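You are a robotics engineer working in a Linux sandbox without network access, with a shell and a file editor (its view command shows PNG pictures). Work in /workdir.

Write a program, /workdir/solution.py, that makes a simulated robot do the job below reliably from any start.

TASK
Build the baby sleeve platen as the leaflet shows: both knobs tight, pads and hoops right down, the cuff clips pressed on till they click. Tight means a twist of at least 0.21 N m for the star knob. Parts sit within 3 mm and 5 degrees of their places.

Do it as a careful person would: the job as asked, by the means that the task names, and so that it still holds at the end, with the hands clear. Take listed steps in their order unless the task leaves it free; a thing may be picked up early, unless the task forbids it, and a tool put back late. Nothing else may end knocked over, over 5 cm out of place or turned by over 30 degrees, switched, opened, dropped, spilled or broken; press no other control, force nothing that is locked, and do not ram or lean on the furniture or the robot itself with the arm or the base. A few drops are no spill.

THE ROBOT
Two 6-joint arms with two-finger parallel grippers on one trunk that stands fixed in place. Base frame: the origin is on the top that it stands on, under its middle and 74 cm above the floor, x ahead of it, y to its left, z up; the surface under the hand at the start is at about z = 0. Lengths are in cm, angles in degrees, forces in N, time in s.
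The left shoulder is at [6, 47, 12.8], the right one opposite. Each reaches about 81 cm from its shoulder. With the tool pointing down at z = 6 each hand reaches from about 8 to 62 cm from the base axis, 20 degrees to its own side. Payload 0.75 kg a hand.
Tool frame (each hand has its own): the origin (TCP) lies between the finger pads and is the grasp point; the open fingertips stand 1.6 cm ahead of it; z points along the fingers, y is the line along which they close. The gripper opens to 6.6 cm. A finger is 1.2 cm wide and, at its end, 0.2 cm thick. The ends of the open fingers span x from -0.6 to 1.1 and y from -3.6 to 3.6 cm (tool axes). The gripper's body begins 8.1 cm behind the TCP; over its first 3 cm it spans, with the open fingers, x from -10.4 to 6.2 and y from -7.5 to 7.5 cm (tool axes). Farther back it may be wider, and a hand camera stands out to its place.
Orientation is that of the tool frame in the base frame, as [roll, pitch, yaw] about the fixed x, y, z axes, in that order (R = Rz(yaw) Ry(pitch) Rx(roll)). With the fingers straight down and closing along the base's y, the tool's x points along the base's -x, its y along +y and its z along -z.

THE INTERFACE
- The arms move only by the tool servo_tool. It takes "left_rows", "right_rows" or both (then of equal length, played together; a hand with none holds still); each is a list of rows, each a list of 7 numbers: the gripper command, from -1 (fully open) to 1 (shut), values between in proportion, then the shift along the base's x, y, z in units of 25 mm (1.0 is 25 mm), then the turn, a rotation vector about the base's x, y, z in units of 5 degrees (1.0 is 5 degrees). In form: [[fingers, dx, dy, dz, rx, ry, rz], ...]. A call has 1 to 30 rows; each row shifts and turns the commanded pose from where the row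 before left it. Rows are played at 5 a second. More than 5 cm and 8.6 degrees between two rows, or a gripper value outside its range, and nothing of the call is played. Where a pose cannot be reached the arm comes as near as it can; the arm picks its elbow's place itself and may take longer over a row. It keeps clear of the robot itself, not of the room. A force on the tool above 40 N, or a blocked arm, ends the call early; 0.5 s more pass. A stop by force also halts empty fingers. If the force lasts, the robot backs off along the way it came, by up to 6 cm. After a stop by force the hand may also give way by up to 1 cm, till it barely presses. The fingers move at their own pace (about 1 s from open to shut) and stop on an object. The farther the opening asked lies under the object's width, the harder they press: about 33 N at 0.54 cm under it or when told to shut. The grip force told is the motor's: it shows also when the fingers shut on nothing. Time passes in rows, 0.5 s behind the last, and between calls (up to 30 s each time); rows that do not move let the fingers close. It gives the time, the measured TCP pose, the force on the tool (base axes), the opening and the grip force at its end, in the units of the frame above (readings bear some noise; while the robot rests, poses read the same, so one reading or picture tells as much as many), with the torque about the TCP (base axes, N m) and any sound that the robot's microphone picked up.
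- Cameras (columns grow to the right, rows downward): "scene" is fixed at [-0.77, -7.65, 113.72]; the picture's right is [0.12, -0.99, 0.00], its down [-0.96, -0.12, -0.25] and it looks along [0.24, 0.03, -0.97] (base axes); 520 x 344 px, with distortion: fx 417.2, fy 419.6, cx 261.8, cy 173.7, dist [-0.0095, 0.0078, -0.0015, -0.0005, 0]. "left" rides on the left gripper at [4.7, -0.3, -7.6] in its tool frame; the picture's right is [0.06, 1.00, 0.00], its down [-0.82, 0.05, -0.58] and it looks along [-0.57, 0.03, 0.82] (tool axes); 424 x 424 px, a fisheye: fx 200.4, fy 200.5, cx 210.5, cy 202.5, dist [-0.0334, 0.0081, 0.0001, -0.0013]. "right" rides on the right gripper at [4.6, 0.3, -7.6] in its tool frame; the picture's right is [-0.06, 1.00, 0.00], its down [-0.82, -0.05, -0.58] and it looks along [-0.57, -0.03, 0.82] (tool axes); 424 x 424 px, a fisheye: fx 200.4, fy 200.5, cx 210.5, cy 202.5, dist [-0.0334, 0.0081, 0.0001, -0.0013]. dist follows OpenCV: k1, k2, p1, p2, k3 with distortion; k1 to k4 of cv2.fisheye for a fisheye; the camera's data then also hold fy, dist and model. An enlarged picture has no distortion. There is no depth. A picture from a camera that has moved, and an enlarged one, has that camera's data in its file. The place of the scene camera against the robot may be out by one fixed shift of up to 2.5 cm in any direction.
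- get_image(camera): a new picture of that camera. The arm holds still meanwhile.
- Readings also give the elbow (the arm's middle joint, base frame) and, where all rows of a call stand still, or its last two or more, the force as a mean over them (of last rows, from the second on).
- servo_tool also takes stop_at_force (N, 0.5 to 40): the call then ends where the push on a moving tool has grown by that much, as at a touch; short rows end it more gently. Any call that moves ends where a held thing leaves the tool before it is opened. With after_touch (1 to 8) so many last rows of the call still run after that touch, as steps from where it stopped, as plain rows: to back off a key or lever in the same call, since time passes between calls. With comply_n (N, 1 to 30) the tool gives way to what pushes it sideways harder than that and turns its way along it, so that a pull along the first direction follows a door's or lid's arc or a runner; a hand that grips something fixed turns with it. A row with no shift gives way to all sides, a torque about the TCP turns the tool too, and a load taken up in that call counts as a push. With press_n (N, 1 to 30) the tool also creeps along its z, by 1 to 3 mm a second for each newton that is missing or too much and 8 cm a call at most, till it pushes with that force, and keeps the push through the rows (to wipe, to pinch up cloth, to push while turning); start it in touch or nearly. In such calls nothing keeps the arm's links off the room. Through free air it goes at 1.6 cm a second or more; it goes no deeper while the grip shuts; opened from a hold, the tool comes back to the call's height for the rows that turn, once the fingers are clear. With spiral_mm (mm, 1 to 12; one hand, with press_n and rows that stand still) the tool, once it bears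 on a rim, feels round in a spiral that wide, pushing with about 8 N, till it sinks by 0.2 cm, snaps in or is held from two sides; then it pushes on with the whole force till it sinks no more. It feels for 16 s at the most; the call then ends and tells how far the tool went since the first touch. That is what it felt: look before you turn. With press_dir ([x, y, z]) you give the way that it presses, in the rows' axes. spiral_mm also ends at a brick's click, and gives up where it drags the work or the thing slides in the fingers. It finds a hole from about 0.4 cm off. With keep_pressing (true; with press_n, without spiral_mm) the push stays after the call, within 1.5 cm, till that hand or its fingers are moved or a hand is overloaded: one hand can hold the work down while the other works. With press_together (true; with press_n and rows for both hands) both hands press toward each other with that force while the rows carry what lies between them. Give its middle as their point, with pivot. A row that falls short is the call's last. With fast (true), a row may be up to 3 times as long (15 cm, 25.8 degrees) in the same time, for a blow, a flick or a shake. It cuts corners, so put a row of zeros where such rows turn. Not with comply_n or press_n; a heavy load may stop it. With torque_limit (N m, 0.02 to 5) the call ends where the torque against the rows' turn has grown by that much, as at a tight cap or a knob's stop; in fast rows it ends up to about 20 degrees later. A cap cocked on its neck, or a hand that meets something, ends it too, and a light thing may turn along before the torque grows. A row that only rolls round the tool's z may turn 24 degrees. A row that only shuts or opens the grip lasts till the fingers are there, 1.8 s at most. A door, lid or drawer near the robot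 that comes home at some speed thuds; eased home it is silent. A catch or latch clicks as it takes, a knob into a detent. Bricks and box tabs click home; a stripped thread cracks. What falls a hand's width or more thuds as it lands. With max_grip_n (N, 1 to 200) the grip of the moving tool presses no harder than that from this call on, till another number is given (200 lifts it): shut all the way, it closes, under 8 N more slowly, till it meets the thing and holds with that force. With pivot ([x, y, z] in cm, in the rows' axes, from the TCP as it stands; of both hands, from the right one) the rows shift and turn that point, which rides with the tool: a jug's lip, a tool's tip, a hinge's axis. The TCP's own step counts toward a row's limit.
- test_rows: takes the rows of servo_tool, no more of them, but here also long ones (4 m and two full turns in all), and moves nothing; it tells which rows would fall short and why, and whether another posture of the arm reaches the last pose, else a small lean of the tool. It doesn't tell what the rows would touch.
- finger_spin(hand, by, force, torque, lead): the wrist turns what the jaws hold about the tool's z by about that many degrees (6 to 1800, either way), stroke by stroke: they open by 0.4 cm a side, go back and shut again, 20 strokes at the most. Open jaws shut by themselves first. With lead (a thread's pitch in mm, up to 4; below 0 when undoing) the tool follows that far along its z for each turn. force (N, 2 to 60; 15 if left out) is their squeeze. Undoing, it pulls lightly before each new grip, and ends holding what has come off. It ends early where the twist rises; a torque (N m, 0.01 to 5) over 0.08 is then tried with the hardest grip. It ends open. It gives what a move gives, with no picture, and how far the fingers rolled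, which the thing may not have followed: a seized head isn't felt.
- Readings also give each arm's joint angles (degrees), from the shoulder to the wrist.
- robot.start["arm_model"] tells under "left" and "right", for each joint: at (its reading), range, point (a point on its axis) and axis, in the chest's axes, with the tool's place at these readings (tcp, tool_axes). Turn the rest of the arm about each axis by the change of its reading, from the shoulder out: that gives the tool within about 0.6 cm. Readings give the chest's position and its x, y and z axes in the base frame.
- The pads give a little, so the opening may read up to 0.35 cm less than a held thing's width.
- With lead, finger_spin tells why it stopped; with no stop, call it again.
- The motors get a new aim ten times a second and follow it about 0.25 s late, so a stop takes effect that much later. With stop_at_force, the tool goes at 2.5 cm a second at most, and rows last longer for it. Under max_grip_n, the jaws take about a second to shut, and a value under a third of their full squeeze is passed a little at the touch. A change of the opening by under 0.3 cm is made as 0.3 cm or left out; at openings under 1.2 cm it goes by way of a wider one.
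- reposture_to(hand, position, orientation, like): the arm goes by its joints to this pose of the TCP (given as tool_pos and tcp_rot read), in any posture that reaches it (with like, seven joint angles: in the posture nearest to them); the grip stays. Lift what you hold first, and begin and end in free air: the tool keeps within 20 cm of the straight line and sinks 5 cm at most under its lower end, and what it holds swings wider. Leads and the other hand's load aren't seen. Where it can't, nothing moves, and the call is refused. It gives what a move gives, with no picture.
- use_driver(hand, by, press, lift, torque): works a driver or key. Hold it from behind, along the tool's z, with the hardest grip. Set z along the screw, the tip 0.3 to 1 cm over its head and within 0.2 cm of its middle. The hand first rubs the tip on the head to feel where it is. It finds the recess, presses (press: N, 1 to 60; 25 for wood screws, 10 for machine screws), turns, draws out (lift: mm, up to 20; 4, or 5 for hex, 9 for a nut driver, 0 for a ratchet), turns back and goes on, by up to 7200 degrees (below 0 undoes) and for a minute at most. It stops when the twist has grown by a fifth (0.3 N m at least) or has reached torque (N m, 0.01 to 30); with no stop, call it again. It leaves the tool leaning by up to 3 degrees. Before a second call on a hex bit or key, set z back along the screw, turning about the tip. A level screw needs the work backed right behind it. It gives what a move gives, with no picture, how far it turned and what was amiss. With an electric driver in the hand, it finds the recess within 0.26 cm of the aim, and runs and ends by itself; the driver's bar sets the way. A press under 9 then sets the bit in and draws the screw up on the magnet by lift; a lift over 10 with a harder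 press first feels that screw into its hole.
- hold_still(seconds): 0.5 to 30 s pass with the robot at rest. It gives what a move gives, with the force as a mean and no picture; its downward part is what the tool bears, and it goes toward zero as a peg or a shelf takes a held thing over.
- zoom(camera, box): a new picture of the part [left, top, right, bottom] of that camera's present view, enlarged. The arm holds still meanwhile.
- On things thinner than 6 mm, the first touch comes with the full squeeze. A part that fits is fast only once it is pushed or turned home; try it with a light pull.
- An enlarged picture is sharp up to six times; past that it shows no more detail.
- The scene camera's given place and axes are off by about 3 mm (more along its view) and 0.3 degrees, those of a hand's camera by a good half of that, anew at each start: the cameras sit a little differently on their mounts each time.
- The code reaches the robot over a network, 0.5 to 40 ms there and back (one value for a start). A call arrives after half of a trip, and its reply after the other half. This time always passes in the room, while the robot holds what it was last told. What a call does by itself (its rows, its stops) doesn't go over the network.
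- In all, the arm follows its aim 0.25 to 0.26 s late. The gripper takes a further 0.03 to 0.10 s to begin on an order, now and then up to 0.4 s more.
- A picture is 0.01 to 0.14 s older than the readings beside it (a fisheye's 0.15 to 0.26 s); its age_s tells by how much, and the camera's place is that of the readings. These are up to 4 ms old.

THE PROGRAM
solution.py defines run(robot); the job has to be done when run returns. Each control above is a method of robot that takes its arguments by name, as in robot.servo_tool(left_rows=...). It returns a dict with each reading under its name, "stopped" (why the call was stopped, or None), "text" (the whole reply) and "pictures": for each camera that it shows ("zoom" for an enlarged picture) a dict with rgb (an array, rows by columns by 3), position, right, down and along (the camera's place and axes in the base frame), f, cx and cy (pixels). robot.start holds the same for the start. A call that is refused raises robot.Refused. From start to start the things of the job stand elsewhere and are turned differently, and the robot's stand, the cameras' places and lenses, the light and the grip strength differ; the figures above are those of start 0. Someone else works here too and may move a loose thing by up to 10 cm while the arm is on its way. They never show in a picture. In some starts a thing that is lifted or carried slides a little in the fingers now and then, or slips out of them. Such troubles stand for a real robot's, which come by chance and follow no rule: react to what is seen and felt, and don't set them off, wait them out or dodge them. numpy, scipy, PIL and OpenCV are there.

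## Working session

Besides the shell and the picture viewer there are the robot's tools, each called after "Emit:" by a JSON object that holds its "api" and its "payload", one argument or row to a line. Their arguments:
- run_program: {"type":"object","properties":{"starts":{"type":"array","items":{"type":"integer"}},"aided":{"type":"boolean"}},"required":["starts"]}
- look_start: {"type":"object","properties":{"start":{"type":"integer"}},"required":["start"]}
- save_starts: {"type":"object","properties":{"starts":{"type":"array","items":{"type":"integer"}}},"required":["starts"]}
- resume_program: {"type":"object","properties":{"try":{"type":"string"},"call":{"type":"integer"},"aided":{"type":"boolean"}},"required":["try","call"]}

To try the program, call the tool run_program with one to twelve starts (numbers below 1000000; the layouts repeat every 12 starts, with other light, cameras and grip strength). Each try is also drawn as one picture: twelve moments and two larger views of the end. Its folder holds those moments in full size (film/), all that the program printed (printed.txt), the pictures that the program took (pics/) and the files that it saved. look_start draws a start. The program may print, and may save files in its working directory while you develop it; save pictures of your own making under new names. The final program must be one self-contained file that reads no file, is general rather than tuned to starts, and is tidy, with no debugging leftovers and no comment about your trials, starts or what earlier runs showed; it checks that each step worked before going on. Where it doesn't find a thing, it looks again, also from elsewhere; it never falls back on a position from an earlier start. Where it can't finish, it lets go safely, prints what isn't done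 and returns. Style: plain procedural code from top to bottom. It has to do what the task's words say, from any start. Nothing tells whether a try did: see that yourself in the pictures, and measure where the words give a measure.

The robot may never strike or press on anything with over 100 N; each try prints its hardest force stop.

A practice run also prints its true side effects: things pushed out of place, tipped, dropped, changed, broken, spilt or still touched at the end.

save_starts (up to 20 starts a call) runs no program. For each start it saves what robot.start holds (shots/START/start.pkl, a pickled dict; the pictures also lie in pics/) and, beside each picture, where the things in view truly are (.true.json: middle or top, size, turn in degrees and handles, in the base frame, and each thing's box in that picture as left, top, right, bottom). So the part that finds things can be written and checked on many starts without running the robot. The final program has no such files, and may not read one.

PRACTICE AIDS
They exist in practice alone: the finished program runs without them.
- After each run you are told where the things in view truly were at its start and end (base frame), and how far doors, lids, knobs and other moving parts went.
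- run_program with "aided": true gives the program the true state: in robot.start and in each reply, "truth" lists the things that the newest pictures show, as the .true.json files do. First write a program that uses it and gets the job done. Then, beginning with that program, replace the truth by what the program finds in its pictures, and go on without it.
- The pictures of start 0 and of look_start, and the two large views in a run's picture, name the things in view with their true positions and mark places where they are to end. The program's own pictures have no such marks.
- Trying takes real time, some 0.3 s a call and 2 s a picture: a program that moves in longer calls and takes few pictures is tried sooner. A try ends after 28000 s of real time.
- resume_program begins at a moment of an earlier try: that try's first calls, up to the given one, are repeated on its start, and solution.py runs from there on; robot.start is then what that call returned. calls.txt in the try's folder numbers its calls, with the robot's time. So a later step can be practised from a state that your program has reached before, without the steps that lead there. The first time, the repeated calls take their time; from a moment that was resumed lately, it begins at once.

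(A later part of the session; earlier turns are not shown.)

```bash
cd /workdir; cat src/20_vision.py src/30_arm.py
```

```text
# ---------------------------------------------------------------- pictures

def project(pic, points):
    d = points - pic['position']
    x, y, z = d @ pic['right'], d @ pic['down'], d @ pic['along']
    k = pic.get('dist')
    if pic.get('model') == 'fisheye':
        r = np.hypot(x, y) + 1e-9
        t = np.arctan2(r, z)
        scale = t * (1 + k[0] * t ** 2 + k[1] * t ** 4 + k[2] * t ** 6 + k[3] * t ** 8) / r
        x, y = x * scale, y * scale
    else:
        z = np.maximum(z, 1e-3)
        x, y = x / z, y / z
        if k is not None:
            r2 = np.minimum(x * x + y * y, 2.0)
            scale = 1 + k[0] * r2 + k[1] * r2 ** 2 + k[4] * r2 ** 3
            x, y = (x * scale + 2 * k[2] * x * y + k[3] * (r2 + 2 * x * x),
                    y * scale + 2 * k[3] * x * y + k[2] * (r2 + 2 * y * y))
    return np.stack([pic['cx'] + pic['f'] * x, pic['cy'] + pic.get('fy', pic['f']) * y], -1) - 0.5


def in_view(pic, uv, margin=2.0):
    height, width = pic['rgb'].shape[:2]
    u, v = uv[..., 0], uv[..., 1]
    seen = (u > margin) & (u < width - 1 - margin) & (v > margin) & (v < height - 1 - margin)
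    if pic.get('model') == 'fisheye':
        seen &= np.hypot(u - pic['cx'], v - pic['cy']) < 0.495 * width - margin
    return seen


def hidden(eye, points, solids):
    """Which points lie behind one of the solids, seen from the eye."""
    if not len(solids) or not len(points):
        return np.zeros(len(points), bool)
    normals = solids[..., :3].reshape(-1, 3)
    room = (solids[..., 3].ravel() - normals @ eye)[None]
    rate = (points - eye) @ normals.T
    rate[np.abs(rate) < 1e-9] = 1e-9
    at = room / rate
    shape = (len(points),) + solids.shape[:2]
    enter = np.where(rate < 0, at, -9.0).reshape(shape).max(2)
    leave = np.where(rate > 0, at, 9.0).reshape(shape).min(2)
    return (np.maximum(enter, 0) < np.minimum(leave, 1)).any(1)


def table_colour(rgb):
    """Median colour of the teal top in a picture, or None."""
    f = rgb.reshape(-1, 3)[::7].astype(np.float32) + 1
    r, g, b = f.T
    teal = (g > 1.25 * r) & (b > 1.15 * r) & (b < 1.2 * g) & (b > 0.8 * g) & (g > 50)
    return np.median(f[teal], 0) if teal.sum() > 150 else None


def ramp(value, zero, one):
    return np.clip((value - zero) / (one - zero), 0, 1)


def likeness(rgb, colour):
    """How much white-balanced pixels look like the named colour, 0 to 1."""
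    logs = np.log(np.maximum(rgb, 0) + 4)
    a, b = logs[..., 0] - logs[..., 1], logs[..., 2] - logs[..., 1]
    if colour == 'blue':
        return ramp(b, 0.12, 0.28) * ramp(a, 0.2, 0.0)
    if colour == 'red':
        return ramp(a, 0.25, 0.55) * ramp(b, -0.9, -0.6)
    if colour == 'green':
        return ramp(b, -0.18, -0.38) * ramp(a, -0.15, -0.3)
    if colour == 'yellow':
        return ramp(b, -0.45, -0.85) * ramp(a, -0.3, -0.12) * ramp(a, 0.6, 0.4)
    if colour == 'any':
        return 1 - likeness(rgb, 'teal')
    if colour == 'teal':
        return ramp(a, -0.2, -0.33) * ramp(np.abs(b), 0.28, 0.15)
    neutral = ramp(a, -0.32, -0.15) * ramp(a, 0.4, 0.22) * ramp(np.abs(b), 0.36, 0.22)
    if colour == 'black':
        return np.maximum(neutral * np.maximum(ramp(rgb[..., 1], 105, 80), 0.6 * ramp(rgb[..., 1], 200, 160)), ramp(rgb.max(-1), 65, 50))
    return neutral * ramp(rgb[..., 1], 62, 85)


def balanced(pic, gains, robot=()):
    """The picture with a white-balanced copy of its pixels, and the robot's solids in its way."""
    return dict(pic, img=(pic['rgb'] * gains).astype(np.float32), robot=np.reshape(robot, (-1, 6, 4)))


def white_gains(rgb):
    table = table_colour(rgb)
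    return np.ones(3) if table is None else np.array([0.64, 1.0, 1.0]) * table[1] / table


def sample(img, uv):
    uv = uv.astype(np.float32)
    return cv2.remap(img, uv[..., 0], uv[..., 1], cv2.INTER_LINEAR, borderMode=cv2.BORDER_REPLICATE)


# ---------------------------------------------------------------- edge fitting

def seen_edges(pic, shape, T, solids):
    """Indices, places, pixels and outward picture normals of a shape's edge points that are in view."""
    edges, R, eye = shape['edges'], T[:3, :3], pic['position']
    points = apply(T, edges[:, :3])
    to_eye = unit(eye - points)
    first = np.sum(to_eye * (edges[:, 6:9] @ R.T), 1)
    second = np.sum(to_eye * (edges[:, 9:12] @ R.T), 1)
    away = (edges[:, 9:12] + edges[:, 6:9] * (edges[:, 12:13] % 2 == OUTLINE)) @ R.T
    uv = project(pic, points)
    seen = np.where(edges[:, 12] % 2 == OUTLINE, (first > 0) != (second > 0), first > 0.15)
    seen &= (np.maximum(first, second) > shape['sheen']) & (to_eye @ pic['along'] < -0.3) & in_view(pic, uv, 4)
    outline = seen & (edges[:, 12] == OUTLINE)
    seen[outline] = ~hidden(eye, (points + 0.1 * away - 6 * to_eye)[outline], placed(shape['solids'], T))
    index = np.nonzero(seen)[0]
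    index = index[~hidden(eye, points[index], solids)]
    points, uv = points[index], uv[index]
    tangent = unit(project(pic, points + 0.01 * edges[index, 3:6] @ R.T) - uv)
    normal = np.c_[-tangent[:, 1], tangent[:, 0]]
    outward = project(pic, points + 0.01 * away[index]) - uv
    normal *= np.where(np.sum(outward * normal, 1) < 0, -1, 1)[:, None]
    return index, points, uv, normal


def match_edges(pic, shape, T, solids, reach):
    """Search across each visible edge point for the picture's edge, within reach (cm).

    Gives the points' indices, the pixels found, the normals, the pixels per cm, and
    a mask of the points that found an edge."""
    index, points, uv, normal = seen_edges(pic, shape, T, solids)
    if not len(index):
        return index, uv, normal, np.zeros(0), np.zeros(0, bool)
    d = points - pic['position']
    scale = pic['f'] / (np.linalg.norm(d, axis=1) if pic.get('model') == 'fisheye' else d @ pic['along'])
    span = np.clip(reach * scale, 1.5, 45)[:, None]
    pitch = 0.5 if span.max() < 10 else 1.0
    offsets = np.arange(-np.ceil(span.max()) - 4, np.ceil(span.max()) + 4.1, pitch)
    across = uv[:, None] + offsets[None, :, None] * normal[:, None]
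    tangent = np.c_[normal[:, 1], -normal[:, 0]][:, None]
    profile = sum(sample(pic['img'], across + k * tangent) for k in (-1.3, 0, 1.3)) / 3
    slope = np.linalg.norm(gaussian_filter1d(profile, 0.8 / pitch, axis=1, order=1, mode='nearest'), axis=2) / pitch
    own, sorts = likeness(profile, shape['colour']), shape['edges'][index, 12:13]
    lit = own * profile.sum(2)
    lit *= own.max(1, keepdims=True) / (lit.max(1, keepdims=True) + 1e-6)       # a top face is brighter than its sides
    own = np.where(sorts == FACE, lit, own)
    inside, outside = np.roll(own, int(2.5 / pitch), 1), np.roll(own, -int(2.5 / pitch), 1)
    fitting = inside * (1.25 - outside)
    weight = np.where(sorts >= POST, 0.8, fitting)
    peak = (slope >= np.roll(slope, 1, 1)) & (slope > np.roll(slope, -1, 1)) & (np.abs(offsets) <= span)
    score = np.where(peak & (slope > 2.0), np.sqrt(slope), 0) * weight * np.exp(-0.6 * (offsets / span) ** 2)
    best = np.clip(score.argmax(1), 1, len(offsets) - 2)
    rows = np.arange(len(index))
    before, top, after = (slope[rows, best + k] for k in (-1, 0, 1))
    found = offsets[best] + pitch * np.clip(0.5 * (before - after) / np.minimum(before - 2 * top + after, -1e-6), -1, 1)
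    return index, uv + found[:, None] * normal, normal, scale, score[rows, best] > 0.35


def edge_rows(pic, points, found, normal, origin):
    """Residuals (pixels) and their change with a step of the body about the origin."""
    uv = project(pic, points)
    slope = np.stack([np.sum((project(pic, points + 0.001 * e) - uv) * normal, 1) for e in np.eye(3)], 1) / 0.001
    return np.sum((found - uv) * normal, 1), np.hstack([slope, np.radians(np.cross(points - origin, slope))])


def fit_bodies(pics, bodies, start, doubt, blockers, reaches):
    """Pose of a group of bodies, near start with this covariance.

    A body is a list of (kind, pose within the group), and the covariance of its play against
    the group.  Gives the pose, its covariance, the share and the number of the visible edge
    points that agree with it, and the step that each body has made within its play."""
    stiff, blockers = np.linalg.inv(doubt), np.reshape(blockers, (-1, 6, 4))
    shapes = [(k, SHAPES[kind], S) for k, (body, _) in enumerate(bodies) for kind, S in body]
    plays = np.reshape([play for _, play in bodies], (-1, 6, 6))
    T, steps = start.copy(), np.zeros((len(bodies), 6))
    for reach in reaches:
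        own = [placed(shape['solids'], moved(T, steps[k]) @ S, -0.03) for k, shape, S in shapes]
        matches, visible = [], 0
        for pic, (k, shape, S) in itertools.product(pics, shapes):
            solids = np.concatenate([pic['robot'], blockers, *own])
            index, found, normal, scale, ok = match_edges(pic, shape, moved(T, steps[k]) @ S, solids, reach)
            visible += len(index)
            if ok.any():
                matches.append((k, pic, apply(S, shape['edges'][index[ok], :3]), found[ok], normal[ok], scale[ok]))
        if not matches:
            return T, doubt, 0.0, 0, steps
        for tighten in (0.5, 0.3, 0.2, 0.12):
            firmness, pull, count = np.zeros_like(plays), np.zeros_like(steps), 0
            for k, pic, points, found, normal, scale in matches:
                miss, rows = edge_rows(pic, apply(moved(T, steps[k]), points), found, normal, T[:3, 3])
                noise = np.hypot(0.25, 0.008 * scale)
                width = np.maximum(1.5 * noise, tighten * reach * scale)
                weight = 1 / (1 + (miss / width) ** 2) ** 2 / np.maximum(noise, width / 3) ** 2 / 9
                firmness[k] += rows.T @ (rows * weight[:, None])
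                pull[k] += rows.T @ (weight * (miss + rows @ steps[k]))
                count += int(np.sum(np.abs(miss) < np.hypot(0.8, 0.035 * scale)))
            give = np.linalg.inv(np.eye(6) + firmness @ plays)
            firmness, pull = give @ firmness, np.einsum('kij,kj->ki', give, pull)
            info = stiff + firmness.sum(0)
            step = np.linalg.solve(info, pull.sum(0) + stiff @ gap(T, start))
            T, steps = moved(T, step), np.einsum('kij,kj->ki', plays, pull - firmness @ step)
    return T, np.linalg.inv(info), count / visible, count, steps


def fit_pose(pics, shapes, start, doubt, blockers, reaches):
    """The same for one rigid body, without the steps."""
    return fit_bodies(pics, [(shapes, np.zeros((6, 6)))], start, doubt, blockers, reaches)[:4]


# ---------------------------------------------------------------- finding things

GRID = 0.3      # cell size of the views from above


def middle(kind):
    points = corners(kind).reshape(-1, 3)
    return (points.min(0) + points.max(0)) / 2


def alike(kind, T):
    """The poses in which a part looks just as it does at T."""
    count = SHAPES[kind]['symmetry']
    return [T @ pose(yaw=360 * k / count) for k in range(count)]


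def laid(kind, T):
    """The nearest pose in which the part lies on the table."""
    rest = max((S for rest in SHAPES[kind]['rests'] for S in alike(kind, rest)), key=lambda R: round(R[2, :3] @ T[2, :3], 6))
    M = T[:3, :3] @ rest[:3, :3].T
    S = pose(yaw=np.degrees(np.arctan2(M[1, 0] - M[0, 1], M[0, 0] + M[1, 1]))) @ rest
    S[:2, 3] += (apply(T, middle(kind)) - apply(S, middle(kind)))[:2]
    return S


def settled(kind, T):
    """The pose of a part that is seen at T: on the table, unless it clearly lies on something or leans against it."""
    S = laid(kind, T)
    height = (apply(T, middle(kind)) - apply(S, middle(kind)))[2]
    lowest = apply(T, SHAPES[kind]['hull'])[:, 2].min()
    if height > 0.45 or (height > -0.2 and size(gap(S, T)[3:]) > (16 if kind == 'knob' else 5)):
        return raised(T, -lowest) if height > 0.8 and lowest < 0.6 else T
    return S


def top_view(pics, low, high, height):
    """Colours of a level plane on a grid from low to high (nan where no picture shows it), and the grid."""
    x, y = np.meshgrid(*(np.arange(a, b, GRID) for a, b in zip(low, high)), indexing='ij')
    points = np.stack([x, y, np.full_like(x, height)], -1)
    view = np.full(points.shape, np.nan, np.float32)
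    for pic in pics:
        uv = project(pic, points)
        seen = in_view(pic, uv) & ((points - pic['position']) @ pic['along'] > 1)
        view[seen] = sample(pic['img'], uv)[seen]
    return view, points


def shadow(pic, grid, solids, floor):
    """At which points of a level grid the picture shows one of the solids, above the floor's height."""
    eye, coarse = pic['position'], grid[::2, ::2]
    beyond = eye + (coarse - eye) * (eye[2] - floor) / (eye[2] - coarse[..., 2:])
    mask = hidden(eye, beyond.reshape(-1, 3), solids).reshape(coarse.shape[:2])
    return mask.repeat(2, 0).repeat(2, 1)[:grid.shape[0], :grid.shape[1]]


def in_sight(pic, kind, T, blockers):
    """The share of a part that a picture shows."""
    points = apply(T, SHAPES[kind]['hull'])
    seen = in_view(pic, project(pic, points)) & ((points - pic['position']) @ pic['along'] > 1)
    return np.mean(seen & ~hidden(pic['position'], points, np.concatenate([pic['robot'], placed(blockers, pose(), -0.1)])))


def coverage(pics, kind, T, blockers):
    """How well a part at T and the patch of its colour in the pictures cover each other, 0 to 1."""
    shape, centre, both, either = SHAPES[kind], apply(T, middle(kind)), 0, 1e-6
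    reach = np.linalg.norm(shape['hull'] - middle(kind), axis=1).max() + 0.6
    for pic in pics:
        along = unit(centre - pic['position'])
        across = unit(np.cross(along, pic['down']))
        plane = centre + lattice((-reach, reach, -reach, reach, 0, 0), reach / 24) @ [across, np.cross(along, across), along]
        plane = plane[in_view(pic, project(pic, plane))]
        if len(plane):
            beyond = plane + reach * unit(plane - pic['position'])
            inside = hidden(pic['position'], beyond, placed(shape['solids'], T))
            counts = ~hidden(pic['position'], plane, pic['robot']) & (inside | ~hidden(pic['position'], beyond, blockers))
            if kind == 'knob' and apply(inv(T), pic['position'])[2] < 1:
                inside &= ~hidden(pic['position'], beyond, placed(STEM, T))
            coloured = likeness(sample(pic['img'], project(pic, plane)[None])[0], shape['colour'])
            both += (coloured * inside)[counts].sum()
            either += np.maximum(coloured, inside)[counts].sum()
    return both / either


def distinct_rests(kind):
    """The rests of a part that differ in outline."""
    return SHAPES[kind]['rests'][:1 if kind == 'riser' else None]


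def stencil(kind, T):
    """Weights for the part's footprint and for a band of ground round it, centred on the origin."""
    outline = apply(T, corners(kind))[..., :2] / GRID
    half = np.ceil(np.abs(outline).max((0, 1)) + 2.2 / GRID).astype(int)
    inside = np.zeros(2 * half + 1, np.uint8)
    for box in outline:
        cv2.fillConvexPoly(inside, cv2.convexHull(np.round((box + half)[:, ::-1] * 16).astype(np.int32)), 1, shift=4)
    away = cv2.distanceTransform(1 - inside, cv2.DIST_L2, 3) * GRID
< truncated lines 301-337 >
    """Whether a part at T would lie well inside any of the solids."""
    points = np.vstack([lattice(box, 0.7) for box in SHAPES[kind]['boxes']])
    return len(solids) > 0 and distances(apply(T, points), solids).min() < -0.25


def find(pics, kind, low, high, taken, count, doubt):
    """Poses of up to count parts of a kind that lie on the table between low and high, best first."""
    fits = []
    for T in likely_poses(pics, kind, low, high, taken, count + 2):
        near = [pic for pic in pics if in_view(pic, project(pic, apply(T, SHAPES[kind]['hull']))).any()]
        tries = [fit_pose(near, [(kind, pose())], S, doubt, taken, (1.2, 0.6, 0.3, 0.15, 0.1)) for S in variants(kind, T)]
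        covers = [coverage(near, kind, fit[0], taken) for fit in tries]
        (T, _, share, number), cover = max(zip(tries, covers), key=lambda pair: pair[0][2] + 3 * pair[1])
        shown = in_sight(pics[0], kind, T, taken)
        print('  find', kind, apply(T, middle(kind)).round(1), round(lean(T)), round(heading(T)), round(share, 2), number, round(cover, 2), round(shown, 2))  # dev
        if share > (0.5 if kind == 'leaflet' or cover > 0.8 else 0.65) and number > 20 and shown > 0.6 and not overlap(kind, T, taken):
            fits.append((share * number, T))
    found = []
    for _, T in sorted(fits, key=lambda fit: -fit[0]):
        if not any(overlap(kind, T, placed(SHAPES[kind]['solids'], S, 0.4)) for S in found):
            found.append(T)
    return found[:count]
# ---------------------------------------------------------------- arm kinematics
# Joints here are: swing, shoulder, elbow, forearm roll, wrist bend, tool roll.

HANDS = ('left', 'right')
SLACK = np.array([0.25, 0.55, 0.3, 0, 0, 0])     # half the play that friction gives a joint
STIFFNESS = np.array([122, 440, 380, 90, 150, 25.0])      # of the joints, N cm per degree
INWARD, OUTWARD = 75.6, 50.0                              # how far an arm may swing
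TOOL_AXES = np.array([[0.0, 0, 1], [0, 1, 0], [-1, 0, 0]])

now = {}        # the newest readings
arms = {}       # for each hand: its dimensions, commanded joints, grip and load


class Trouble(Exception):
    """A step did not work; the caller may look again and retry."""


class Displaced(Trouble):
    """The platen is not where it was."""


def set_up_arm(hand):
    model = now['arm_model'][hand]
    points = np.array(model['point'] + [model['tcp']]) + now['chest position']
    upper = points[3] - points[1]
    outward = np.cross(model['axis'][1], UP)
    side = np.sign(points[1, 1])
    limits = np.array(model['range'])[[0, 1, 3, 4, 5, 6]] + [4.0, -4.0]
    limits[0] = sorted([-INWARD * side, OUTWARD * side])
    limits[2, 0], limits[3], limits[4, 0] = 25, [-80, 80], 8
    arms[hand] = dict(shoulder=points[1], upper=size(upper), fore=size(points[5] - points[3]),
                      tool=size(points[7] - points[5]), side=side, limits=limits, grip=-1.0, load=None, busy=False,
                      bend=np.degrees(np.arctan2(upper @ outward, upper[2])) - model['at'][1])
    arms[hand].update({'aim': joints(hand), 'calibrated': False, 'fingers found': False, 'lens': now['pictures'][hand],
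                       'camera': inv(read_pose(hand)) @ camera_pose(now['pictures'][hand])})


def about(axis, degrees):
    """Rotation matrices about the x, y or z axis (0, 1, 2) for an array of angles."""
    a = np.radians(degrees)
    i, j = (axis + 1) % 3, (axis + 2) % 3
    R = np.zeros(np.shape(a) + (3, 3))
    R[..., axis, axis] = 1
    R[..., i, i] = R[..., j, j] = np.cos(a)
    R[..., j, i], R[..., i, j] = np.sin(a), -np.sin(a)
    return R


def links(hand, q):
    """Elbow, wrist and tool pose at the joints q (or at an array of them)."""
    arm, q = arms[hand], np.asarray(q, float)
    swing = about(2, q[..., 0])
    elbow = arm['shoulder'] + arm['upper'] * (swing @ about(1, q[..., 1] + arm['bend']))[..., 2]
    fore = swing @ about(1, q[..., 1] + q[..., 2] - 90)
    wrist = elbow + arm['fore'] * fore[..., 0]
    T = np.zeros(q.shape[:-1] + (4, 4))
    T[..., :3, :3] = fore @ about(0, q[..., 3]) @ about(1, q[..., 4]) @ about(0, q[..., 5]) @ TOOL_AXES
    T[..., :3, 3] = wrist + arm['tool'] * T[..., :3, 2]
    T[..., 3, 3] = 1
    return elbow, wrist, T


def forward(hand, q):
    return links(hand, q)[2]


def backward(hand, T):
    """Joints for a tool pose (or an array of them); out of reach, the elbow comes out straight."""
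    arm = arms[hand]
    wrist = T[..., :3, 3] - arm['tool'] * T[..., :3, 2] - arm['shoulder']
    swing = np.degrees(np.arctan2(wrist[..., 1], wrist[..., 0]))
    out, far = np.hypot(wrist[..., 0], wrist[..., 1]), np.linalg.norm(wrist, axis=-1)
    cosine = (far ** 2 - arm['upper'] ** 2 - arm['fore'] ** 2) / (2 * arm['upper'] * arm['fore'])
    fold = np.arccos(np.clip(cosine, -1, 1))
    lead = np.arctan2(arm['fore'] * np.sin(fold), arm['upper'] + arm['fore'] * np.cos(fold))
    shoulder = np.degrees(np.arctan2(out, wrist[..., 2]) - lead) - arm['bend']
    elbow = np.degrees(fold) + arm['bend']
    fore = about(2, swing) @ about(1, shoulder + elbow - 90)
    W = np.swapaxes(fore, -1, -2) @ T[..., :3, :3] @ TOOL_AXES.T
    hand_joints = np.degrees([np.arctan2(W[..., 1, 0], -W[..., 2, 0]), np.arccos(np.clip(W[..., 0, 0], -1, 1)),
                              np.arctan2(W[..., 0, 1], W[..., 0, 2])])
    return np.stack([swing, shoulder, elbow, *hand_joints], -1)


def leeway(hand, q):
    """Degrees left to the nearest joint limit; negative beyond one or out of reach."""
    limits = arms[hand]['limits']
    return np.minimum(q - limits[:, 0], limits[:, 1] - q).min(-1)


def read_pose(hand):
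    roll, pitch, yaw = now[hand + '_tcp_rot']
    return pose(*now[hand + '_tool_pos'], yaw, pitch, roll)


def joints(hand):
    return backward(hand, read_pose(hand))


# ---------------------------------------------------------------- where the arms truly are
# Each arm's errors: its shift against the scene camera (3), the offsets of its joints (6)
# and their sag (4).  A Kalman filter learns them from what the hand cameras see, along
# with how far the platen has been pushed (x, y, yaw).

DOUBT = np.array([0.3, 0.3, 0.4, 1.2, 1.5, 1.5, 2.0, 2.0, 2.0, 0.5, 0.5, 0.5, 0.5])
DRIFT = np.array([0.02, 0.02, 0.02, 0.04, 0.06, 0.06, 0.1, 0.1, 0.1, 0, 0, 0, 0])
belief = {}


def forget_errors():
    shared = np.diag(np.r_[1.5, 1.5, np.zeros(len(DOUBT) - 2)] ** 2)
    doubt = np.kron(np.eye(2), np.diag(DOUBT ** 2)) + np.kron(np.ones((2, 2)), shared)
    belief.update(errors=np.zeros((2, len(DOUBT))), doubt=np.pad(doubt, (0, 3)))


def unsettle(reach):
    """Note that the platen may have been pushed by about so many cm."""
    belief['doubt'][-3:, -3:] += np.diag([reach, reach, 4 * reach]) ** 2


def joint_errors(hand, q, errors):
    elbow, wrist, T = links(hand, q)
    swing = about(2, q[..., 0])
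    out, across, tool = swing[..., 0], swing[..., 1], T[..., :3, 2]
    loads = [np.sum((wrist - arms[hand]['shoulder']) * out, -1) / 15 - 2.7, np.sum((wrist - elbow) * out, -1) / 8 - 3,
             np.sum(tool * across, -1) * 2, np.sum(tool * out, -1) * 2]
    total = np.zeros_like(q) + errors[3:9]
    total[..., 1:5] += np.stack(loads, -1) * errors[9:]
    return total


def where(hand, q, change=0.0):
    """True elbow, wrist and tool pose when the joints read q."""
    errors = belief['errors'][HANDS.index(hand)] + change
    elbow, wrist, T = links(hand, q + joint_errors(hand, q, errors))
    T[..., :3, 3] += errors[:3]
    return elbow + errors[:3], wrist + errors[:3], T


def tool(hand):
    return where(hand, joints(hand))[2]


def solve(hand, T):
    """What the joints must read for the tool to be truly at T."""
    errors = belief['errors'][HANDS.index(hand)]
    true = backward(hand, pose(*-errors[:3]) @ T)
    return true - joint_errors(hand, true - joint_errors(hand, true, errors), errors)


def learn(hand, seen, known, noise, is_platen):
    """Update the errors from a body seen at one pose and known to be at another.

    Gives the step by which the platen seems to have been pushed, or None if the sight isn't credible."""
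    q, index, n = joints(hand), HANDS.index(hand), len(DOUBT)
    in_tool = inv(tool(hand)) @ seen
    slope = np.zeros((6, 2, n))
    slope[:, index] = np.array([gap(seen, where(hand, q, e)[2] @ in_tool) for e in 0.01 * np.eye(n)]).T / 0.01
    level = np.eye(6)[:, [0, 1, 5]]
    slope = np.c_[slope.reshape(6, -1), -level * is_platen]
    drift = np.diag(np.r_[np.kron(np.eye(2)[index], DRIFT ** 2), 0, 0, 0])
    doubt = belief['doubt'] + drift / 2
    miss, weight = gap(seen, known), np.linalg.inv(slope @ doubt @ slope.T + noise)
    print('    surprise', round(miss @ weight @ miss, 1))  # dev
    if miss @ weight @ miss > 36:
        belief['doubt'] = doubt + 6 * drift
        unsettle(0.3 * is_platen)
        return None
    gain = doubt @ slope.T @ weight
    step = gain @ miss
    belief.update(errors=belief['errors'] + step[:-3].reshape(2, n), doubt=doubt - gain @ slope @ doubt)
    return level @ step[-3:]


# ---------------------------------------------------------------- moving

def play(robot, hand, path, rest=1, **options):
    """Command the joints along the path, then rest so many rows.  Tells why it stopped."""
    arm = arms[hand]
    poses = forward(hand, np.vstack([arm['aim'], *path]))
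    rows = [[arm['grip'], *(gap(a, b) / [2.5, 2.5, 2.5, 5, 5, 5]).tolist()] for a, b in zip(poses, poses[1:])]
    rows += [[arm['grip']] + [0.0] * 6] * rest
    fell_short = False
    for first in range(0, len(rows), 30):
        now.update(robot.servo_tool(**{hand + '_rows': rows[first:first + 30]}, **options))
        remarks(hand)  # dev
        if now['stopped']:
            arm['aim'] = joints(hand)
            return now['stopped']
        fell_short |= 'out of reach' in now['text']
    if len(path):
        arm['aim'] = joints(hand) if fell_short else np.array(path[-1])
    return None


def paced(hand, waypoints, stride):
    """Joint steps through the waypoints that move the tool by at most stride cm, eased at both ends."""
    dense = np.vstack([waypoints[0]] + [np.linspace(a, b, 13)[1:] for a, b in zip(waypoints, waypoints[1:])])
    poses = forward(hand, dense)
    steps = np.array([gap(a, b) for a, b in zip(poses, poses[1:])])
    effort = np.maximum(np.linalg.norm(steps[:, :3], axis=1) / stride, np.linalg.norm(steps[:, 3:], axis=1) / 7.5)
    done = np.r_[0, np.cumsum(effort + 1e-9)]
    n = int(np.ceil(done[-1] + (1.5 if done[-1] > 0.5 else 0)))
    speed = np.minimum(np.minimum(np.arange(n) + 1, n - np.arange(n)) / 2.5, 1)
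    marks = np.cumsum(speed) / speed.sum() * done[-1]
    return np.stack([np.interp(marks, done, joint) for joint in dense.T], 1)


def push(hand):
    return now[hand + '_wrist_force'][2]


def bearing(hand, q, force):
    """How far beyond q the joints must be commanded for the fingertips to push with this force."""
    tips = forward(hand, q + np.vstack([np.zeros(6), 0.01 * np.eye(6)]))[:, :3] @ [0, 0, TIP, 1]
    return np.degrees((tips[1:] - tips[0]) / 0.01) @ force / STIFFNESS


def drive(robot, hand, waypoints, stride=4.0, touch=np.inf, force=(0, 0, 0), wobble=0.0, **options):
    """Take the joints through the waypoints, with the play taken up in the way they go.

    The fingertips push with the force at the end, and swing wobble cm to all sides on the way.
    While the upward force stays under touch, what is left between command and reading
    is friction and sag, and is noted so."""
    arm, start = arms[hand], joints(hand)
    aims = [arm['aim']]
    for a, b in zip([start, *waypoints], waypoints):
        lag = np.sign(b - a) * SLACK * (np.abs(b - a) > 0.05)
        aims.append(b + lag + bearing(hand, b, force))
    path = paced(hand, aims, stride)
    rows = np.arange(len(path))
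    swing = np.degrees(wobble / arm['tool']) * np.sin(0.8 * rows) * ramp(rows[::-1], 0, 3)
    path[:, 3:5] += swing[:, None] * np.c_[np.cos(0.21 * rows), np.sin(0.21 * rows)]
    stopped = play(robot, hand, path, **options)
    if push(hand) < touch and not stopped and not any(force):
        q = joints(hand)
        went = np.abs(q - start) > 0.12
        noted = q + np.where(went, lag, arm['aim'] - q).clip(-SLACK, SLACK)
        trust = np.where((SLACK > 0) | (np.abs(q - start).max() > 3), 1.0, 0.5)
        arm['aim'] = arm['aim'] + trust * (noted - arm['aim'])
    return stopped


def shift(robot, hand, T, stride=2.0, **options):
    """Take the tool to T in a straight line."""
    start = tool(hand)
    step = gap(start, T)
    n = int(max(size(step[:3]) / 2.5, size(step[3:]) / 15)) + 1
    path = solve(hand, np.array([moved(start, step * (k + 1) / n) for k in range(n)]))
    if leeway(hand, path).min() < -3:
        raise Trouble('out of reach')
    return drive(robot, hand, list(path), stride, **options)


def trimmed(hand, T, point):
    """Joints that put a point riding with the tool in its place, without the two stickiest joints moving."""
    q, used = solve(hand, T), [1, 3, 4, 5]
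    q[[0, 2]] = joints(hand)[[0, 2]]
    for _ in range(2):
        poses = where(hand, q + np.vstack([np.zeros(6), 0.01 * np.eye(6)[used]]))[2]
        miss = np.array([np.r_[apply(T, point) - apply(S, point), gap(S, T)[5]] for S in poses])
        q[used] += np.linalg.lstsq((miss[0] - miss[1:]).T / 0.01, miss[0], rcond=0.02)[0]
    return q


def steer(robot, hand, T, point=(0, 0, 0), within=0.07, **options):
    """Take the tool to T in free air, and correct it till the point is within so many cm or the tool meets something."""
    goal, before = solve(hand, T), np.array(now[hand + '_wrist_force'])

    def touching():
        return size(now[hand + '_wrist_force'] - before) > 15
    for _ in range(3):
        if touching() or np.abs(joints(hand) - goal)[[0, 2]].max() < 0.3:
            break
        if shift(robot, hand, T, rest=0, **options):
            raise Trouble(now['stopped'])
    if np.abs(joints(hand) - goal)[[0, 2]].max() > 1.8:
        raise Trouble("the %s arm won't go where it is sent" % hand)
    for _ in range(3):
        miss = apply(T, point) - apply(tool(hand), point)
        if touching() or (size(miss * [1, 1, 0.5]) < within and abs(gap(tool(hand), T)[5]) < 0.4):
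            break
        if drive(robot, hand, [trimmed(hand, T, point)], rest=0):
            raise Trouble(now['stopped'])
    print('    steered', (apply(tool(hand), point) - apply(T, point)).round(2), gap(T, tool(hand))[3:].round(1), touching() * 'BEARS')  # dev


def roll(robot, hand, angle, step, **options):
    """Turn the tool about its own axis, so many degrees a row."""
    n = int(abs(angle) / step) + 1
    return play(robot, hand, arms[hand]['aim'] + np.outer(np.arange(1, n + 1) / n, [0, 0, 0, 0, 0, angle]), **options)


def set_fingers(robot, hand, opening):
    arms[hand]['grip'] = float(np.clip(1 - 2 * opening / OPEN, -1, 1))
    play(robot, hand, [], rest=2)
    return now[hand + '_grip_width']
```

```bash
cd /workdir; cat src/40_world.py; sed -n 1,240p src/50_look.py
```

```text
# ---------------------------------------------------------------- the room
# A part is a dict: its kind, its pose (None while it is lost), and once it is built in,
# its seat, which is its pose on the base, its sway there, whether it is fast (screwed tight or clicked on),
# and whether it has been seen to be home.

parts = []
NO_SOLIDS = np.zeros((0, 6, 4))
scene = {}          # the scene camera's place and the error of its height; the table's sides
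SWAY = 1.3          # how far a part can turn on its pins
FOOT = 11.2, 7.0    # radius and height of the room round its foot that an arm refuses to enter
OVERHANG = 3.5      # how far the arms may go beyond the table's sides


def the(kind):
    return next(part for part in parts if part['kind'] == kind)


def carried(part):
    return any(arms[hand]['load'] is part for hand in HANDS)


def resting(*but):
    """The parts whose places are known and that are not in a hand."""
    return [part for part in parts if part['pose'] is not None and not carried(part) and all(part is not p for p in but)]


def in_platen(part):
    return part['kind'] == 'base' or part['seat'] is not None


def perched(part):
    """Whether a loose part lies on something instead of on the table."""
    return part['seat'] is None and not np.allclose(laid(part['kind'], part['pose']), part['pose'], atol=0.01)


def carrier(part):
    """The part that this one moves with: its bed, or else itself."""
    return support_of(part['kind'], part['seat']) if part['seat'] is not None and RULES[part['kind']]['on'] == 'bed' else part


def seat_pose(kind, seat):
    support = support_of(kind, seat)
    return support['pose'] @ (seat if support['seat'] is None else inv(support['seat']) @ seat)


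def move_platen(T):
    """Note the base's pose, and with it that of all that is built in."""
    the('base')['pose'] = T
    for part in (part for kind in ORDER for part in built(kind)):
        pivot = RULES[part['kind']]['keys'].mean(0)
        part['pose'] = None if T is None else seat_pose(part['kind'], part['seat']) @ pose(*pivot, part['sway']) @ pose(*-pivot)


def group_of(some, origin):
    return [(part['kind'], inv(origin) @ part['pose']) for part in some]


def bodies_of(some, origin):
    """Parts as bodies for a fit, one for each part; those that are built in can sway about their guides."""
    bodies = []
    for part in some:
        sway = np.zeros(6)
        if part['seat'] is not None:
            pivot = apply(part['pose'], RULES[part['kind']]['keys'].mean(0))
            sway = SWAY / 2 * np.r_[np.radians(np.cross(UP, origin[:3, 3] - pivot)), UP]
        bodies.append((group_of([p for p in some if carrier(p) is part], origin), np.outer(sway, sway)))
    return bodies


def solids_of(some, T=np.eye(4)):
    return np.concatenate([NO_SOLIDS, *[placed(SHAPES[part['kind']]['solids'], T @ part['pose']) for part in some]])


def beam(a, b, half):
    along = unit(b - a)
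    across = unit(np.cross(along, [0.01, 0.02, 1]))
    T = pose(*a)
    T[:3, :3] = np.c_[along, across, np.cross(along, across)]
    return placed(block(-half, size(b - a) + half, -half, half, -half, half), T)


def octagon(centre, radius, height):
    side = 0.42 * radius
    return [placed(block(-radius, radius, -side, side, -2, height), pose(*centre, 0, yaw)) for yaw in (0, 45, 90, 135)]


def trunk_solids():
    """The pole with its head, and the two plinths that the arms turn on."""
    origin = pose(*belief['errors'][:, :2].mean(0))
    solids = [block(-3.8, 3.8, -3.8, 3.8, 0, 7), beam(np.array([0, 0, 5.0]), np.array([-16, 0, 56.0]), 2.5),
              block(-18, -10, -6, 6, 60, 74), *octagon((0, 0), 5, 1)]
    for hand in HANDS:
        solids += octagon(arms[hand]['shoulder'][:2], 10.5, 2) + octagon(arms[hand]['shoulder'][:2], 7, 17)
    return placed(np.array(solids), origin)


def arm_solids(hand, q):
    """Upper arm, forearm, and the gripper with its fingers."""
    elbow, wrist, T = where(hand, q)
    return np.array([beam(arms[hand]['shoulder'] + [0, 0, 4], elbow, 4.5), beam(elbow, wrist, 4.0),
                     placed(block(-12.5, 6.5, -4, 4, -20, -7), T), placed(block(-3, 3, -8, 8, -12, -4), T),
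                     placed(block(-2, 2.5, -5.5, 5.5, -4, 2), T)])


def other(hand):
    return HANDS[1 - HANDS.index(hand)]


def obstacles(hand, *but):
    return np.concatenate([solids_of(resting(*but)), trunk_solids(), arm_solids(other(hand), joints(other(hand)))])


@functools.lru_cache(maxsize=200)
def gripper_balls(opening):
    """Balls that cover the gripper, as rows of place (tool frame) and radius."""
    balls = []
    for side, back in itertools.product((1, -1), (0, 0.8, 1.7, 2.7, 4, 5.5, 7.2)):
        for outer in (1, -1) if back else (1,):
            ends = [finger_corner(side, across, outer, back, opening) for across in (1, -1)]
            balls += [[*point, 0.06 * back] for point in np.linspace(*ends, 3 if back > 1 else 2)]
    for box in ((-2.5, 2.5, -7.5, 7.5, -11, -7.6), (5.9, 5.9, -1.2, 1.2, -9.6, -7.4), (-10.7, -5, -2.5, 2.5, -10.3, -10.3),
                (-12.2, -12.2, -2.5, 2.5, -13.4, -13.4), (-8.7, 3, -2.5, 2.5, -16, -16)):
        balls += [[*point, 0.6] for point in lattice(box, 5.1)]
    return np.array(balls)


def inside_sides(points):
    """How far points lie inside the nearer side of the table."""
    return np.minimum(points[..., 1] - scene['sides'][0], scene['sides'][1] - points[..., 1])


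def clearance(hand, q, solids, balls, table=True):
    """For each row of joints, how far the balls on the tool and the arm stay from the solids and the room's limits."""
    elbow, wrist, T = where(hand, q)
    on_tool, as_read = (np.einsum('nij,pj->npi', S[:, :3, :3], balls[:, :3]) + S[:, None, :3, 3] for S in (T, forward(hand, q)))
    upper = about(2, q[:, 0]) @ about(1, q[:, 1])
    on_arm = np.stack([elbow + share * (wrist - elbow) for share in np.linspace(0, 1, 5)]
                      + [elbow + upper @ (-6, side, 0) for side in (3, -3)], 1)
    points, radii = np.concatenate([on_tool, on_arm], 1), np.r_[balls[:, 3], np.full(5, 4.5), 2.0, 2.0]
    room = np.minimum(distances(points, solids), inside_sides(points) + OVERHANG)
    off_foot = np.maximum(np.linalg.norm(as_read[..., :2] - arms[hand]['shoulder'][:2], axis=2) - FOOT[0], as_read[..., 2] - FOOT[1])
    if table:
        room = np.minimum(room, points[..., 2])
    return np.minimum((room - radii).min(1), (off_foot - balls[:, 3])[:, :len(gripper_balls(OPEN))].min(1))


def tool_balls(hand):
    """The gripper as it is now, with what it holds."""
    balls, load = gripper_balls(round(now[hand + '_grip_width'], 1)), arms[hand]['load']
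    if load is None:
        return balls
    hull = apply(load['grip'], SHAPES[load['kind']]['hull'])
    return np.vstack([balls, np.c_[hull, np.zeros(len(hull))]])


# ---------------------------------------------------------------- routes

TUCKED = np.array([0, -20.0, 100, 0, 100, 0])
STANCES = (TUCKED, np.array([0, -5.0, 75, 0, 110, 0]), np.array([0, -5.0, 105, 0, 80, 0]))


def detours(hand, a, b):
    """Ways from the joints a to the joints b, as lists of waypoints."""
    def lifted(q, height):
        return solve(hand, raised(where(hand, q)[2], height))

    def drawn_in(q, stance, roll):
        return np.r_[q[0], stance[1:5], roll[5]]
    yield [b]
    for height in (4, 9, 16):
        yield [lifted(a, height), b]
        yield [lifted(b, height), b]
        yield [lifted(a, height), lifted(b, height), b]
    for stance, height in itertools.product(STANCES, (0, 8)):
        for first, second in ((a, b), (a, a), (b, b)):
            yield [lifted(a, height), drawn_in(a, stance, first), drawn_in(b, stance, second), lifted(b, height), b]


def travel(robot, hand, goal):
    """Take the arm to these joints, clear of everything that is known."""
    start, solids, balls = joints(hand), obstacles(hand), tool_balls(hand)
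    wanted = min(2.5, clearance(hand, np.array([start, goal]), solids, balls).min() - 0.3)
    best, most = None, -np.inf
    for way in detours(hand, start, goal):
        if leeway(hand, np.array(way)).min() < min(0, leeway(hand, np.array([start, goal])).min()) - 0.5:
            continue
        room = clearance(hand, paced(hand, [start, *way], 2.5), solids, balls).min()
        if room > most:
            best, most = way, room
        if room >= wanted:
            break
    print('  travel', hand, goal.round(), 'ways', best and len(best), 'room', round(most, 1), round(wanted, 1))  # dev
    if most < min(0.5, wanted):
        raise Trouble('no clear way')
    stopped = drive(robot, hand, best)
    if stopped:
        raise Trouble(stopped)


def park(robot, hand):
    if np.abs(joints(hand) - TUCKED).max() > 8:
        travel(robot, hand, TUCKED)


# ---------------------------------------------------------------- looking with a hand's camera

gains = {}                              # white balance of each camera
TILE = 120                              # side of an enlarged part of a hand's picture
SLIPS = [pose(), pose(1), pose(-1), pose(z=0.6),        # how a held part may have slid or tipped between the fingertips
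         *[pose(0.36, 0, 1.2, pitch=way * pitch) @ pose(-0.36, 0, -1.2) for pitch in (7, 14, 22, 30, 40, 50) for way in (1, -1)]]
COVERED = dict(clip=0.82, knob=0.62)     # the least coverage of parts whose other rests have edges that might fit
FLAT = spread(1, 1, 0.25, 0.8, 0.8, 10)  # how a part on the table may differ from a first guess
ROUGH = spread(2, 2, 2, 5, 5, 10)       # the same for a hand whose errors are not yet known
ASTRAY = spread(0.5, 0.5, 0.5, 6, 6, 6)  # and for a part that lies on something


def take(robot, camera, box=None):
    if box is None:
        now.update(robot.get_image(camera=camera))
    else:
        now.update(robot.zoom(camera=camera, box=[int(round(edge)) for edge in box]))
    pic = now['pictures'][camera if box is None else 'zoom']
    if camera not in gains and table_colour(pic['rgb']) is not None:
        gains[camera] = white_gains(pic['rgb'])
    return balanced(pic, gains.get(camera, 1.0))


def camera_pose(pic):
    T = pose(*pic['position'])
    T[:3, :3] = Rotation.from_matrix(np.c_[pic['right'], pic['down'], pic['along']]).as_matrix()
    return T


def carried_over(pic, T):
    """The picture as it would have been taken with everything moved by T."""
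    right, down, along, position = (T @ camera_pose(pic))[:3].T
    return dict(pic, right=right, down=down, along=along, position=position, robot=placed(pic['robot'], T))


def stamp(hand, pics, T):
    """Give a hand's pictures the place that its camera has with the tool at T, and the robot's solids."""
    fingers = np.array([finger_solid(side, now[hand + '_grip_width']) for side in (1, -1)])
    solids = np.concatenate([placed(fingers, T, 0.06), trunk_solids(), arm_solids(other(hand), joints(other(hand)))])
    right, down, along, position = (T @ arms[hand]['camera'])[:3].T
    for pic in pics:
        pic.update(right=right, down=down, along=along, position=position, robot=solids)


def photograph(robot, hand, points=()):
    """The hand's picture, and enlarged ones round these points, once the arm is at rest."""
    now.update(robot.hold_still(seconds=0.5))
    pics, centres = [take(robot, hand)], []
    stamp(hand, pics, tool(hand))
    middle_pixel = np.array([pics[0]['cx'], pics[0]['cy']])
    for point in points:
        out = project(pics[0], np.array(point)) - middle_pixel
        centre = middle_pixel + out * min(1, 140 / size(out))
        if size(out) < 200 and all(np.abs(centre - c).max() > 0.35 * TILE for c in centres):
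            centres.append(centre)
            pics.append(take(robot, hand, [*centre - TILE / 2, *centre + TILE / 2]))
    stamp(hand, pics, tool(hand))
    return pics


def find_fingers(robot, hand):
    """Correct the camera's place on the gripper by where it sees the open fingers."""
    set_fingers(robot, hand, OPEN)
    T = tool(hand)
    pics = photograph(robot, hand, apply(T, [(0.4, 3.5, 1), (0.4, -3.5, 1)]))
    for pic in pics:
        pic['robot'] = NO_SOLIDS
    seen, _, share, count = fit_pose(pics, [('fingers', pose())], T, spread(0.2, 0.2, 0.25, 0.01, 0.01, 0.01, axes=T),
                                     NO_SOLIDS, (0.7, 0.4, 0.2, 0.1, 0.06))
    print('  fingers', hand, (inv(T) @ seen)[:3, 3].round(2), round(share, 2), count)  # dev
    if share > 0.6:
        arms[hand]['camera'] = inv(seen) @ T @ arms[hand]['camera']
    return share > 0.6


def load_solids(hand, T):
    load = arms[hand]['load']
    return NO_SOLIDS if load is None else placed(SHAPES[load['kind']]['solids'], T @ load['grip'], 0.12)


def recognise(hand, pics, some, origin, guess):
    """Fit known parts in the hand's picture as one group, and learn the arm's errors from them.

    Gives the pose of their origin in the tool frame, or None."""
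    T, is_platen, bodies = tool(hand), any(map(in_platen, some)), bodies_of(some, origin)
    blockers = np.concatenate([load_solids(hand, T), solids_of(resting(*some), guess)])
    fits = [fit_bodies(pics[:1], bodies, guess @ origin, spread(0.7, 0.7, 0.7, 2, 2, 2), blockers, reaches)
            for reaches in ((0.7, 0.35, 0.15), (1.6, 1.2, 0.6, 0.3, 0.15))]
    seen, doubt, share, count, steps = fits[fits[1][3] > 1.1 * fits[0][3]]
    print('  orient', 'platen' if is_platen else 'loose', gap(seen, origin).round(2), round(share, 2), count, 'sd', np.sqrt(np.diag(doubt)).round(2), [round(p['sway'] + s[5], 1) for p, s in zip(some, steps) if p['kind'] == 'bed' and is_platen])  # dev
    record('orient', hand, pics[:1], [(b[0], moved(seen, s)) for b, s in zip(bodies, steps)], blockers)  # dev
    if share < 0.5 or count < 40:
        return None
    pushed = learn(hand, seen, origin, 2 * doubt + spread(0.12, 0.12, 0.1, 0.3, 0.3, 0.35), is_platen)
    if pushed is None:
        return None
    for part, step in zip(some, steps):
        part['sway'] = float(np.clip(part['sway'] + step[5], -SWAY, SWAY))
    move_platen(moved(the('base')['pose'], pushed))
    stamp(hand, pics, tool(hand))
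    return inv(T) @ seen


def orient(hand, pics, guess=np.eye(4)):
    """A view: a hand's pictures, and the motions that take the known poses to where they show things:
    one for the platen (None if it isn't made out), and one for the loose parts."""
    base = recognise(hand, pics, list(filter(in_platen, resting())), the('base')['pose'], guess)
    origin = pose(*apply(tool(hand), (0, 0, 3))[:2])
    near = [part for part in resting() if not in_platen(part) and part['kind'] != 'leaflet' and not perched(part)
            and size(part['pose'][:2, 3] - origin[:2, 3]) < 22 + tool(hand)[2, 3] / 2]
    seen = recognise(hand, pics, near, origin, np.eye(4))
    return dict(pics=pics, platen=None if base is None else tool(hand) @ base @ inv(the('base')['pose']),
                left_over=np.eye(4) if seen is None else tool(hand) @ seen @ inv(origin))


def look(robot, hand, points=()):
    return orient(hand, photograph(robot, hand, points))


def by_its_holes(pics, riser, T, blockers):
    """The pose of a riser that is seen at T, turned round or rolled over as the holes in its top show; or None."""
    upright, holes = T if lean(T) < 45 else T @ inv(ON_SIDE), np.zeros(2)
    for end, x in itertools.product((0, 1), RULES['riser']['keys'][:, 0]):
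        rings = np.c_[np.vstack([ring(x, 0, 0.18, 8), ring(x, 0, 0.75, 8)]), np.full(16, RISER)]
        points = apply(upright @ pose(yaw=180 * end), rings)
        for pic in pics[::-1]:
            uv = project(pic, points)
            if in_view(pic, uv).all() and not hidden(pic['position'], points, np.concatenate([pic['robot'], blockers])).any():
                hole, top = np.split(sample(pic['img'], uv[None])[0], 2)
                holes[end] += min(np.linalg.norm(hole - top.mean(0), axis=1).mean() / (size(top.mean(0)) + 10), 0.4) - 0.15
                break
    print('  holes', holes.round(2))  # dev
    if holes.max() > 0.15:
        return upright @ pose(yaw=180 * (holes[1] > holes[0] + 0.1))
    if lean(T) > 45 or holes.max() > -0.08:
        return T
    return None if riser['source'] is None else rolled_over(riser, T)


def rolled_over(riser, T):
    """The pose of a riser that seems to stand at T but lies on its side, having rolled away from where it was taken."""
    return T @ pose(yaw=180 * (apply(inv(T), riser['source'])[1] < 0)) @ ON_SIDE


def fit_part(pics, kind, expected, doubt, blockers, slides=(0,)):
    """A part's pose near the expected one, or slid so far along its length; and the share of its edges that agree."""
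    starts = [pose(yaw=yaw) for yaw in range(-24, 37, 12)] if kind == 'knob' else [pose(slide) for slide in slides]
    fits = [fit_pose(pics, [(kind, pose())], expected @ S, doubt, blockers, (0.9, 0.5, 0.25, 0.12, 0.07)) for S in starts]
    T, _, share, count = max(fits, key=lambda fit: fit[2] - 0.02 * size(gap(expected, fit[0])[:3]))
    print('  measure', kind, gap(expected, T).round(2), round(share, 2), count, [round(fit[2], 2) for fit in fits])  # dev
    return min(alike(kind, T), key=lambda S: size(gap(S, expected)[3:])), share * (count >= 25)


def measure(hand, view, part, afresh):
    """Where a part is in the view, or None if it is not about where it was.  Afresh, less is taken for granted.

    Seen edge-on, a part that leans on something can't be measured, only confirmed by its colour."""
    kind, pics, left_over = part['kind'], view['pics'], view['left_over']
    if (in_platen(part) or perched(part)) and view['platen'] is not None:
        left_over = view['platen']
    blockers = np.concatenate([solids_of(resting(part), left_over), load_solids(hand, tool(hand))])
    expected = left_over @ part['pose']
    if perched(part) and kind not in COVERED and abs(unit(apply(inv(expected), pics[0]['position']))[2]) < 0.35:
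        print('  edge-on', kind, round(coverage(pics, kind, expected, blockers), 2))  # dev
        record('measure', hand, pics, [([(kind, pose())], expected)], blockers)  # dev
        return expected if coverage(pics, kind, expected, blockers) > 0.3 else None
    doubt = spread(0.3, 0.3, 0.2, 1.5, 1.5, 10) if part['seat'] is not None else ASTRAY if perched(part) else FLAT
    slides = (0, 1.5, -1.5, 3, -3) if afresh and not in_platen(part) and kind != 'clip' else (0,)
    T, share = fit_part(pics, kind, expected, doubt, blockers, slides)
    record('measure', hand, pics, [([(kind, pose())], T)], blockers)  # dev
    if kind in ('clip', 'knob'): print('  cover', round(coverage(pics, kind, T, blockers), 2))  # dev
    if kind == 'riser' and part['seat'] is None and share > 0.35:
        lie = by_its_holes(pics, part, T, blockers)
        if lie is None:
            return None
        if size(gap(T, lie)[3:]) > 45:
            part['pose'] = settled(kind, inv(left_over) @ lie)
            raise Trouble('the riser lies another way round')
    if share < 0.55 or (afresh and kind in COVERED and part['seat'] is None and coverage(pics, kind, T, blockers) < COVERED[kind]):
        return None
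    if not in_platen(part):
        part['pose'] = settled(kind, inv(left_over) @ T)
    return T


def measure_load(hand, pics):
    """Note how the part lies between the fingers.  Tells whether it could be made out.

    It is taken to lie about as it was gripped, unless a slipped pose suits the pictures better."""
    load, T = arms[hand]['load'], tool(hand)
    squashed = np.diag([1, (now[hand + '_grip_width'] + 0.11) / 3 if load['kind'] == 'pad' else 1, 1, 1])
    shapes = [(load['kind'], load['gripped'] @ squashed)]
    best = fit_pose(pics, shapes, T, spread(0.1, 0.06, 0.1, 1, 1, 1, axes=T), NO_SOLIDS, (0.15, 0.08, 0.05))
    slipped = False
    for k, slip in enumerate(SLIPS):
        if best[2] > (0.75 if k else 0.9):
            break
        fit = fit_pose(pics, shapes, T @ slip, spread(0.4, 0.1, 0.4, 1.5, 5, 1.5, axes=T), NO_SOLIDS,
                       (0.6, 0.3, 0.15, 0.08, 0.05))
        if fit[2] > best[2] + 0.04:
            best, slipped = fit, True
    seen, doubt, share, count = best
    print('  load', load['kind'], gap(np.eye(4), inv(T) @ seen).round(2), round(share, 2), count, slipped * 'SLIPPED')  # dev
    record('load', hand, pics, [(shapes, seen)], tool=T)  # dev
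    if share < 0.45 or count < 25:
        return False
    load['grip'] = inv(T) @ seen @ load['gripped']
    if slipped:
        load['gripped'] = load['grip']
    return True


def find_again(view, part):
    """Search the view for a loose part that is not where it was.  It counts as lost if it isn't there.

    Gives its pose in the view if it lies much as it did."""
    kind, left_over, before = part['kind'], view['left_over'], part['pose']
    centre = apply(before, middle(kind))[:2]
    found = find(view['pics'], kind, centre - 14, centre + 14, solids_of(resting(part), left_over), 1, FLAT)
    part['pose'] = laid(kind, inv(left_over) @ found[0]) if found else None
    for T in alike(kind, part['pose']) if found else ():
        if size(gap(before, T)[:3]) < 2.5 and size(gap(before, T)[3:]) < 12:
            part['pose'] = T
            return left_over @ T
    return None


def vantage(hand, target, height, yaws):
    """Clear joints from which the hand's camera looks at the target, with the tool at the first yaw that does."""
    poses = np.array([pose(*target[:2], height, yaw) @ pose(back, pitch=pitch, roll=180)
                      for yaw in yaws for back, pitch in ((6, 0), (6, 20), (0, 0), (12, 20), (0, -20))])
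    q = solve(hand, poses)
    good = (leeway(hand, q) > 3) & (clearance(hand, q, obstacles(hand), tool_balls(hand)) > 4)
    return q[good.argmax()] if good.any() else None


def calibrate(robot, hand):
    """Learn an arm's errors from looks at the base and the parts round it, with the tool turned different ways."""
```

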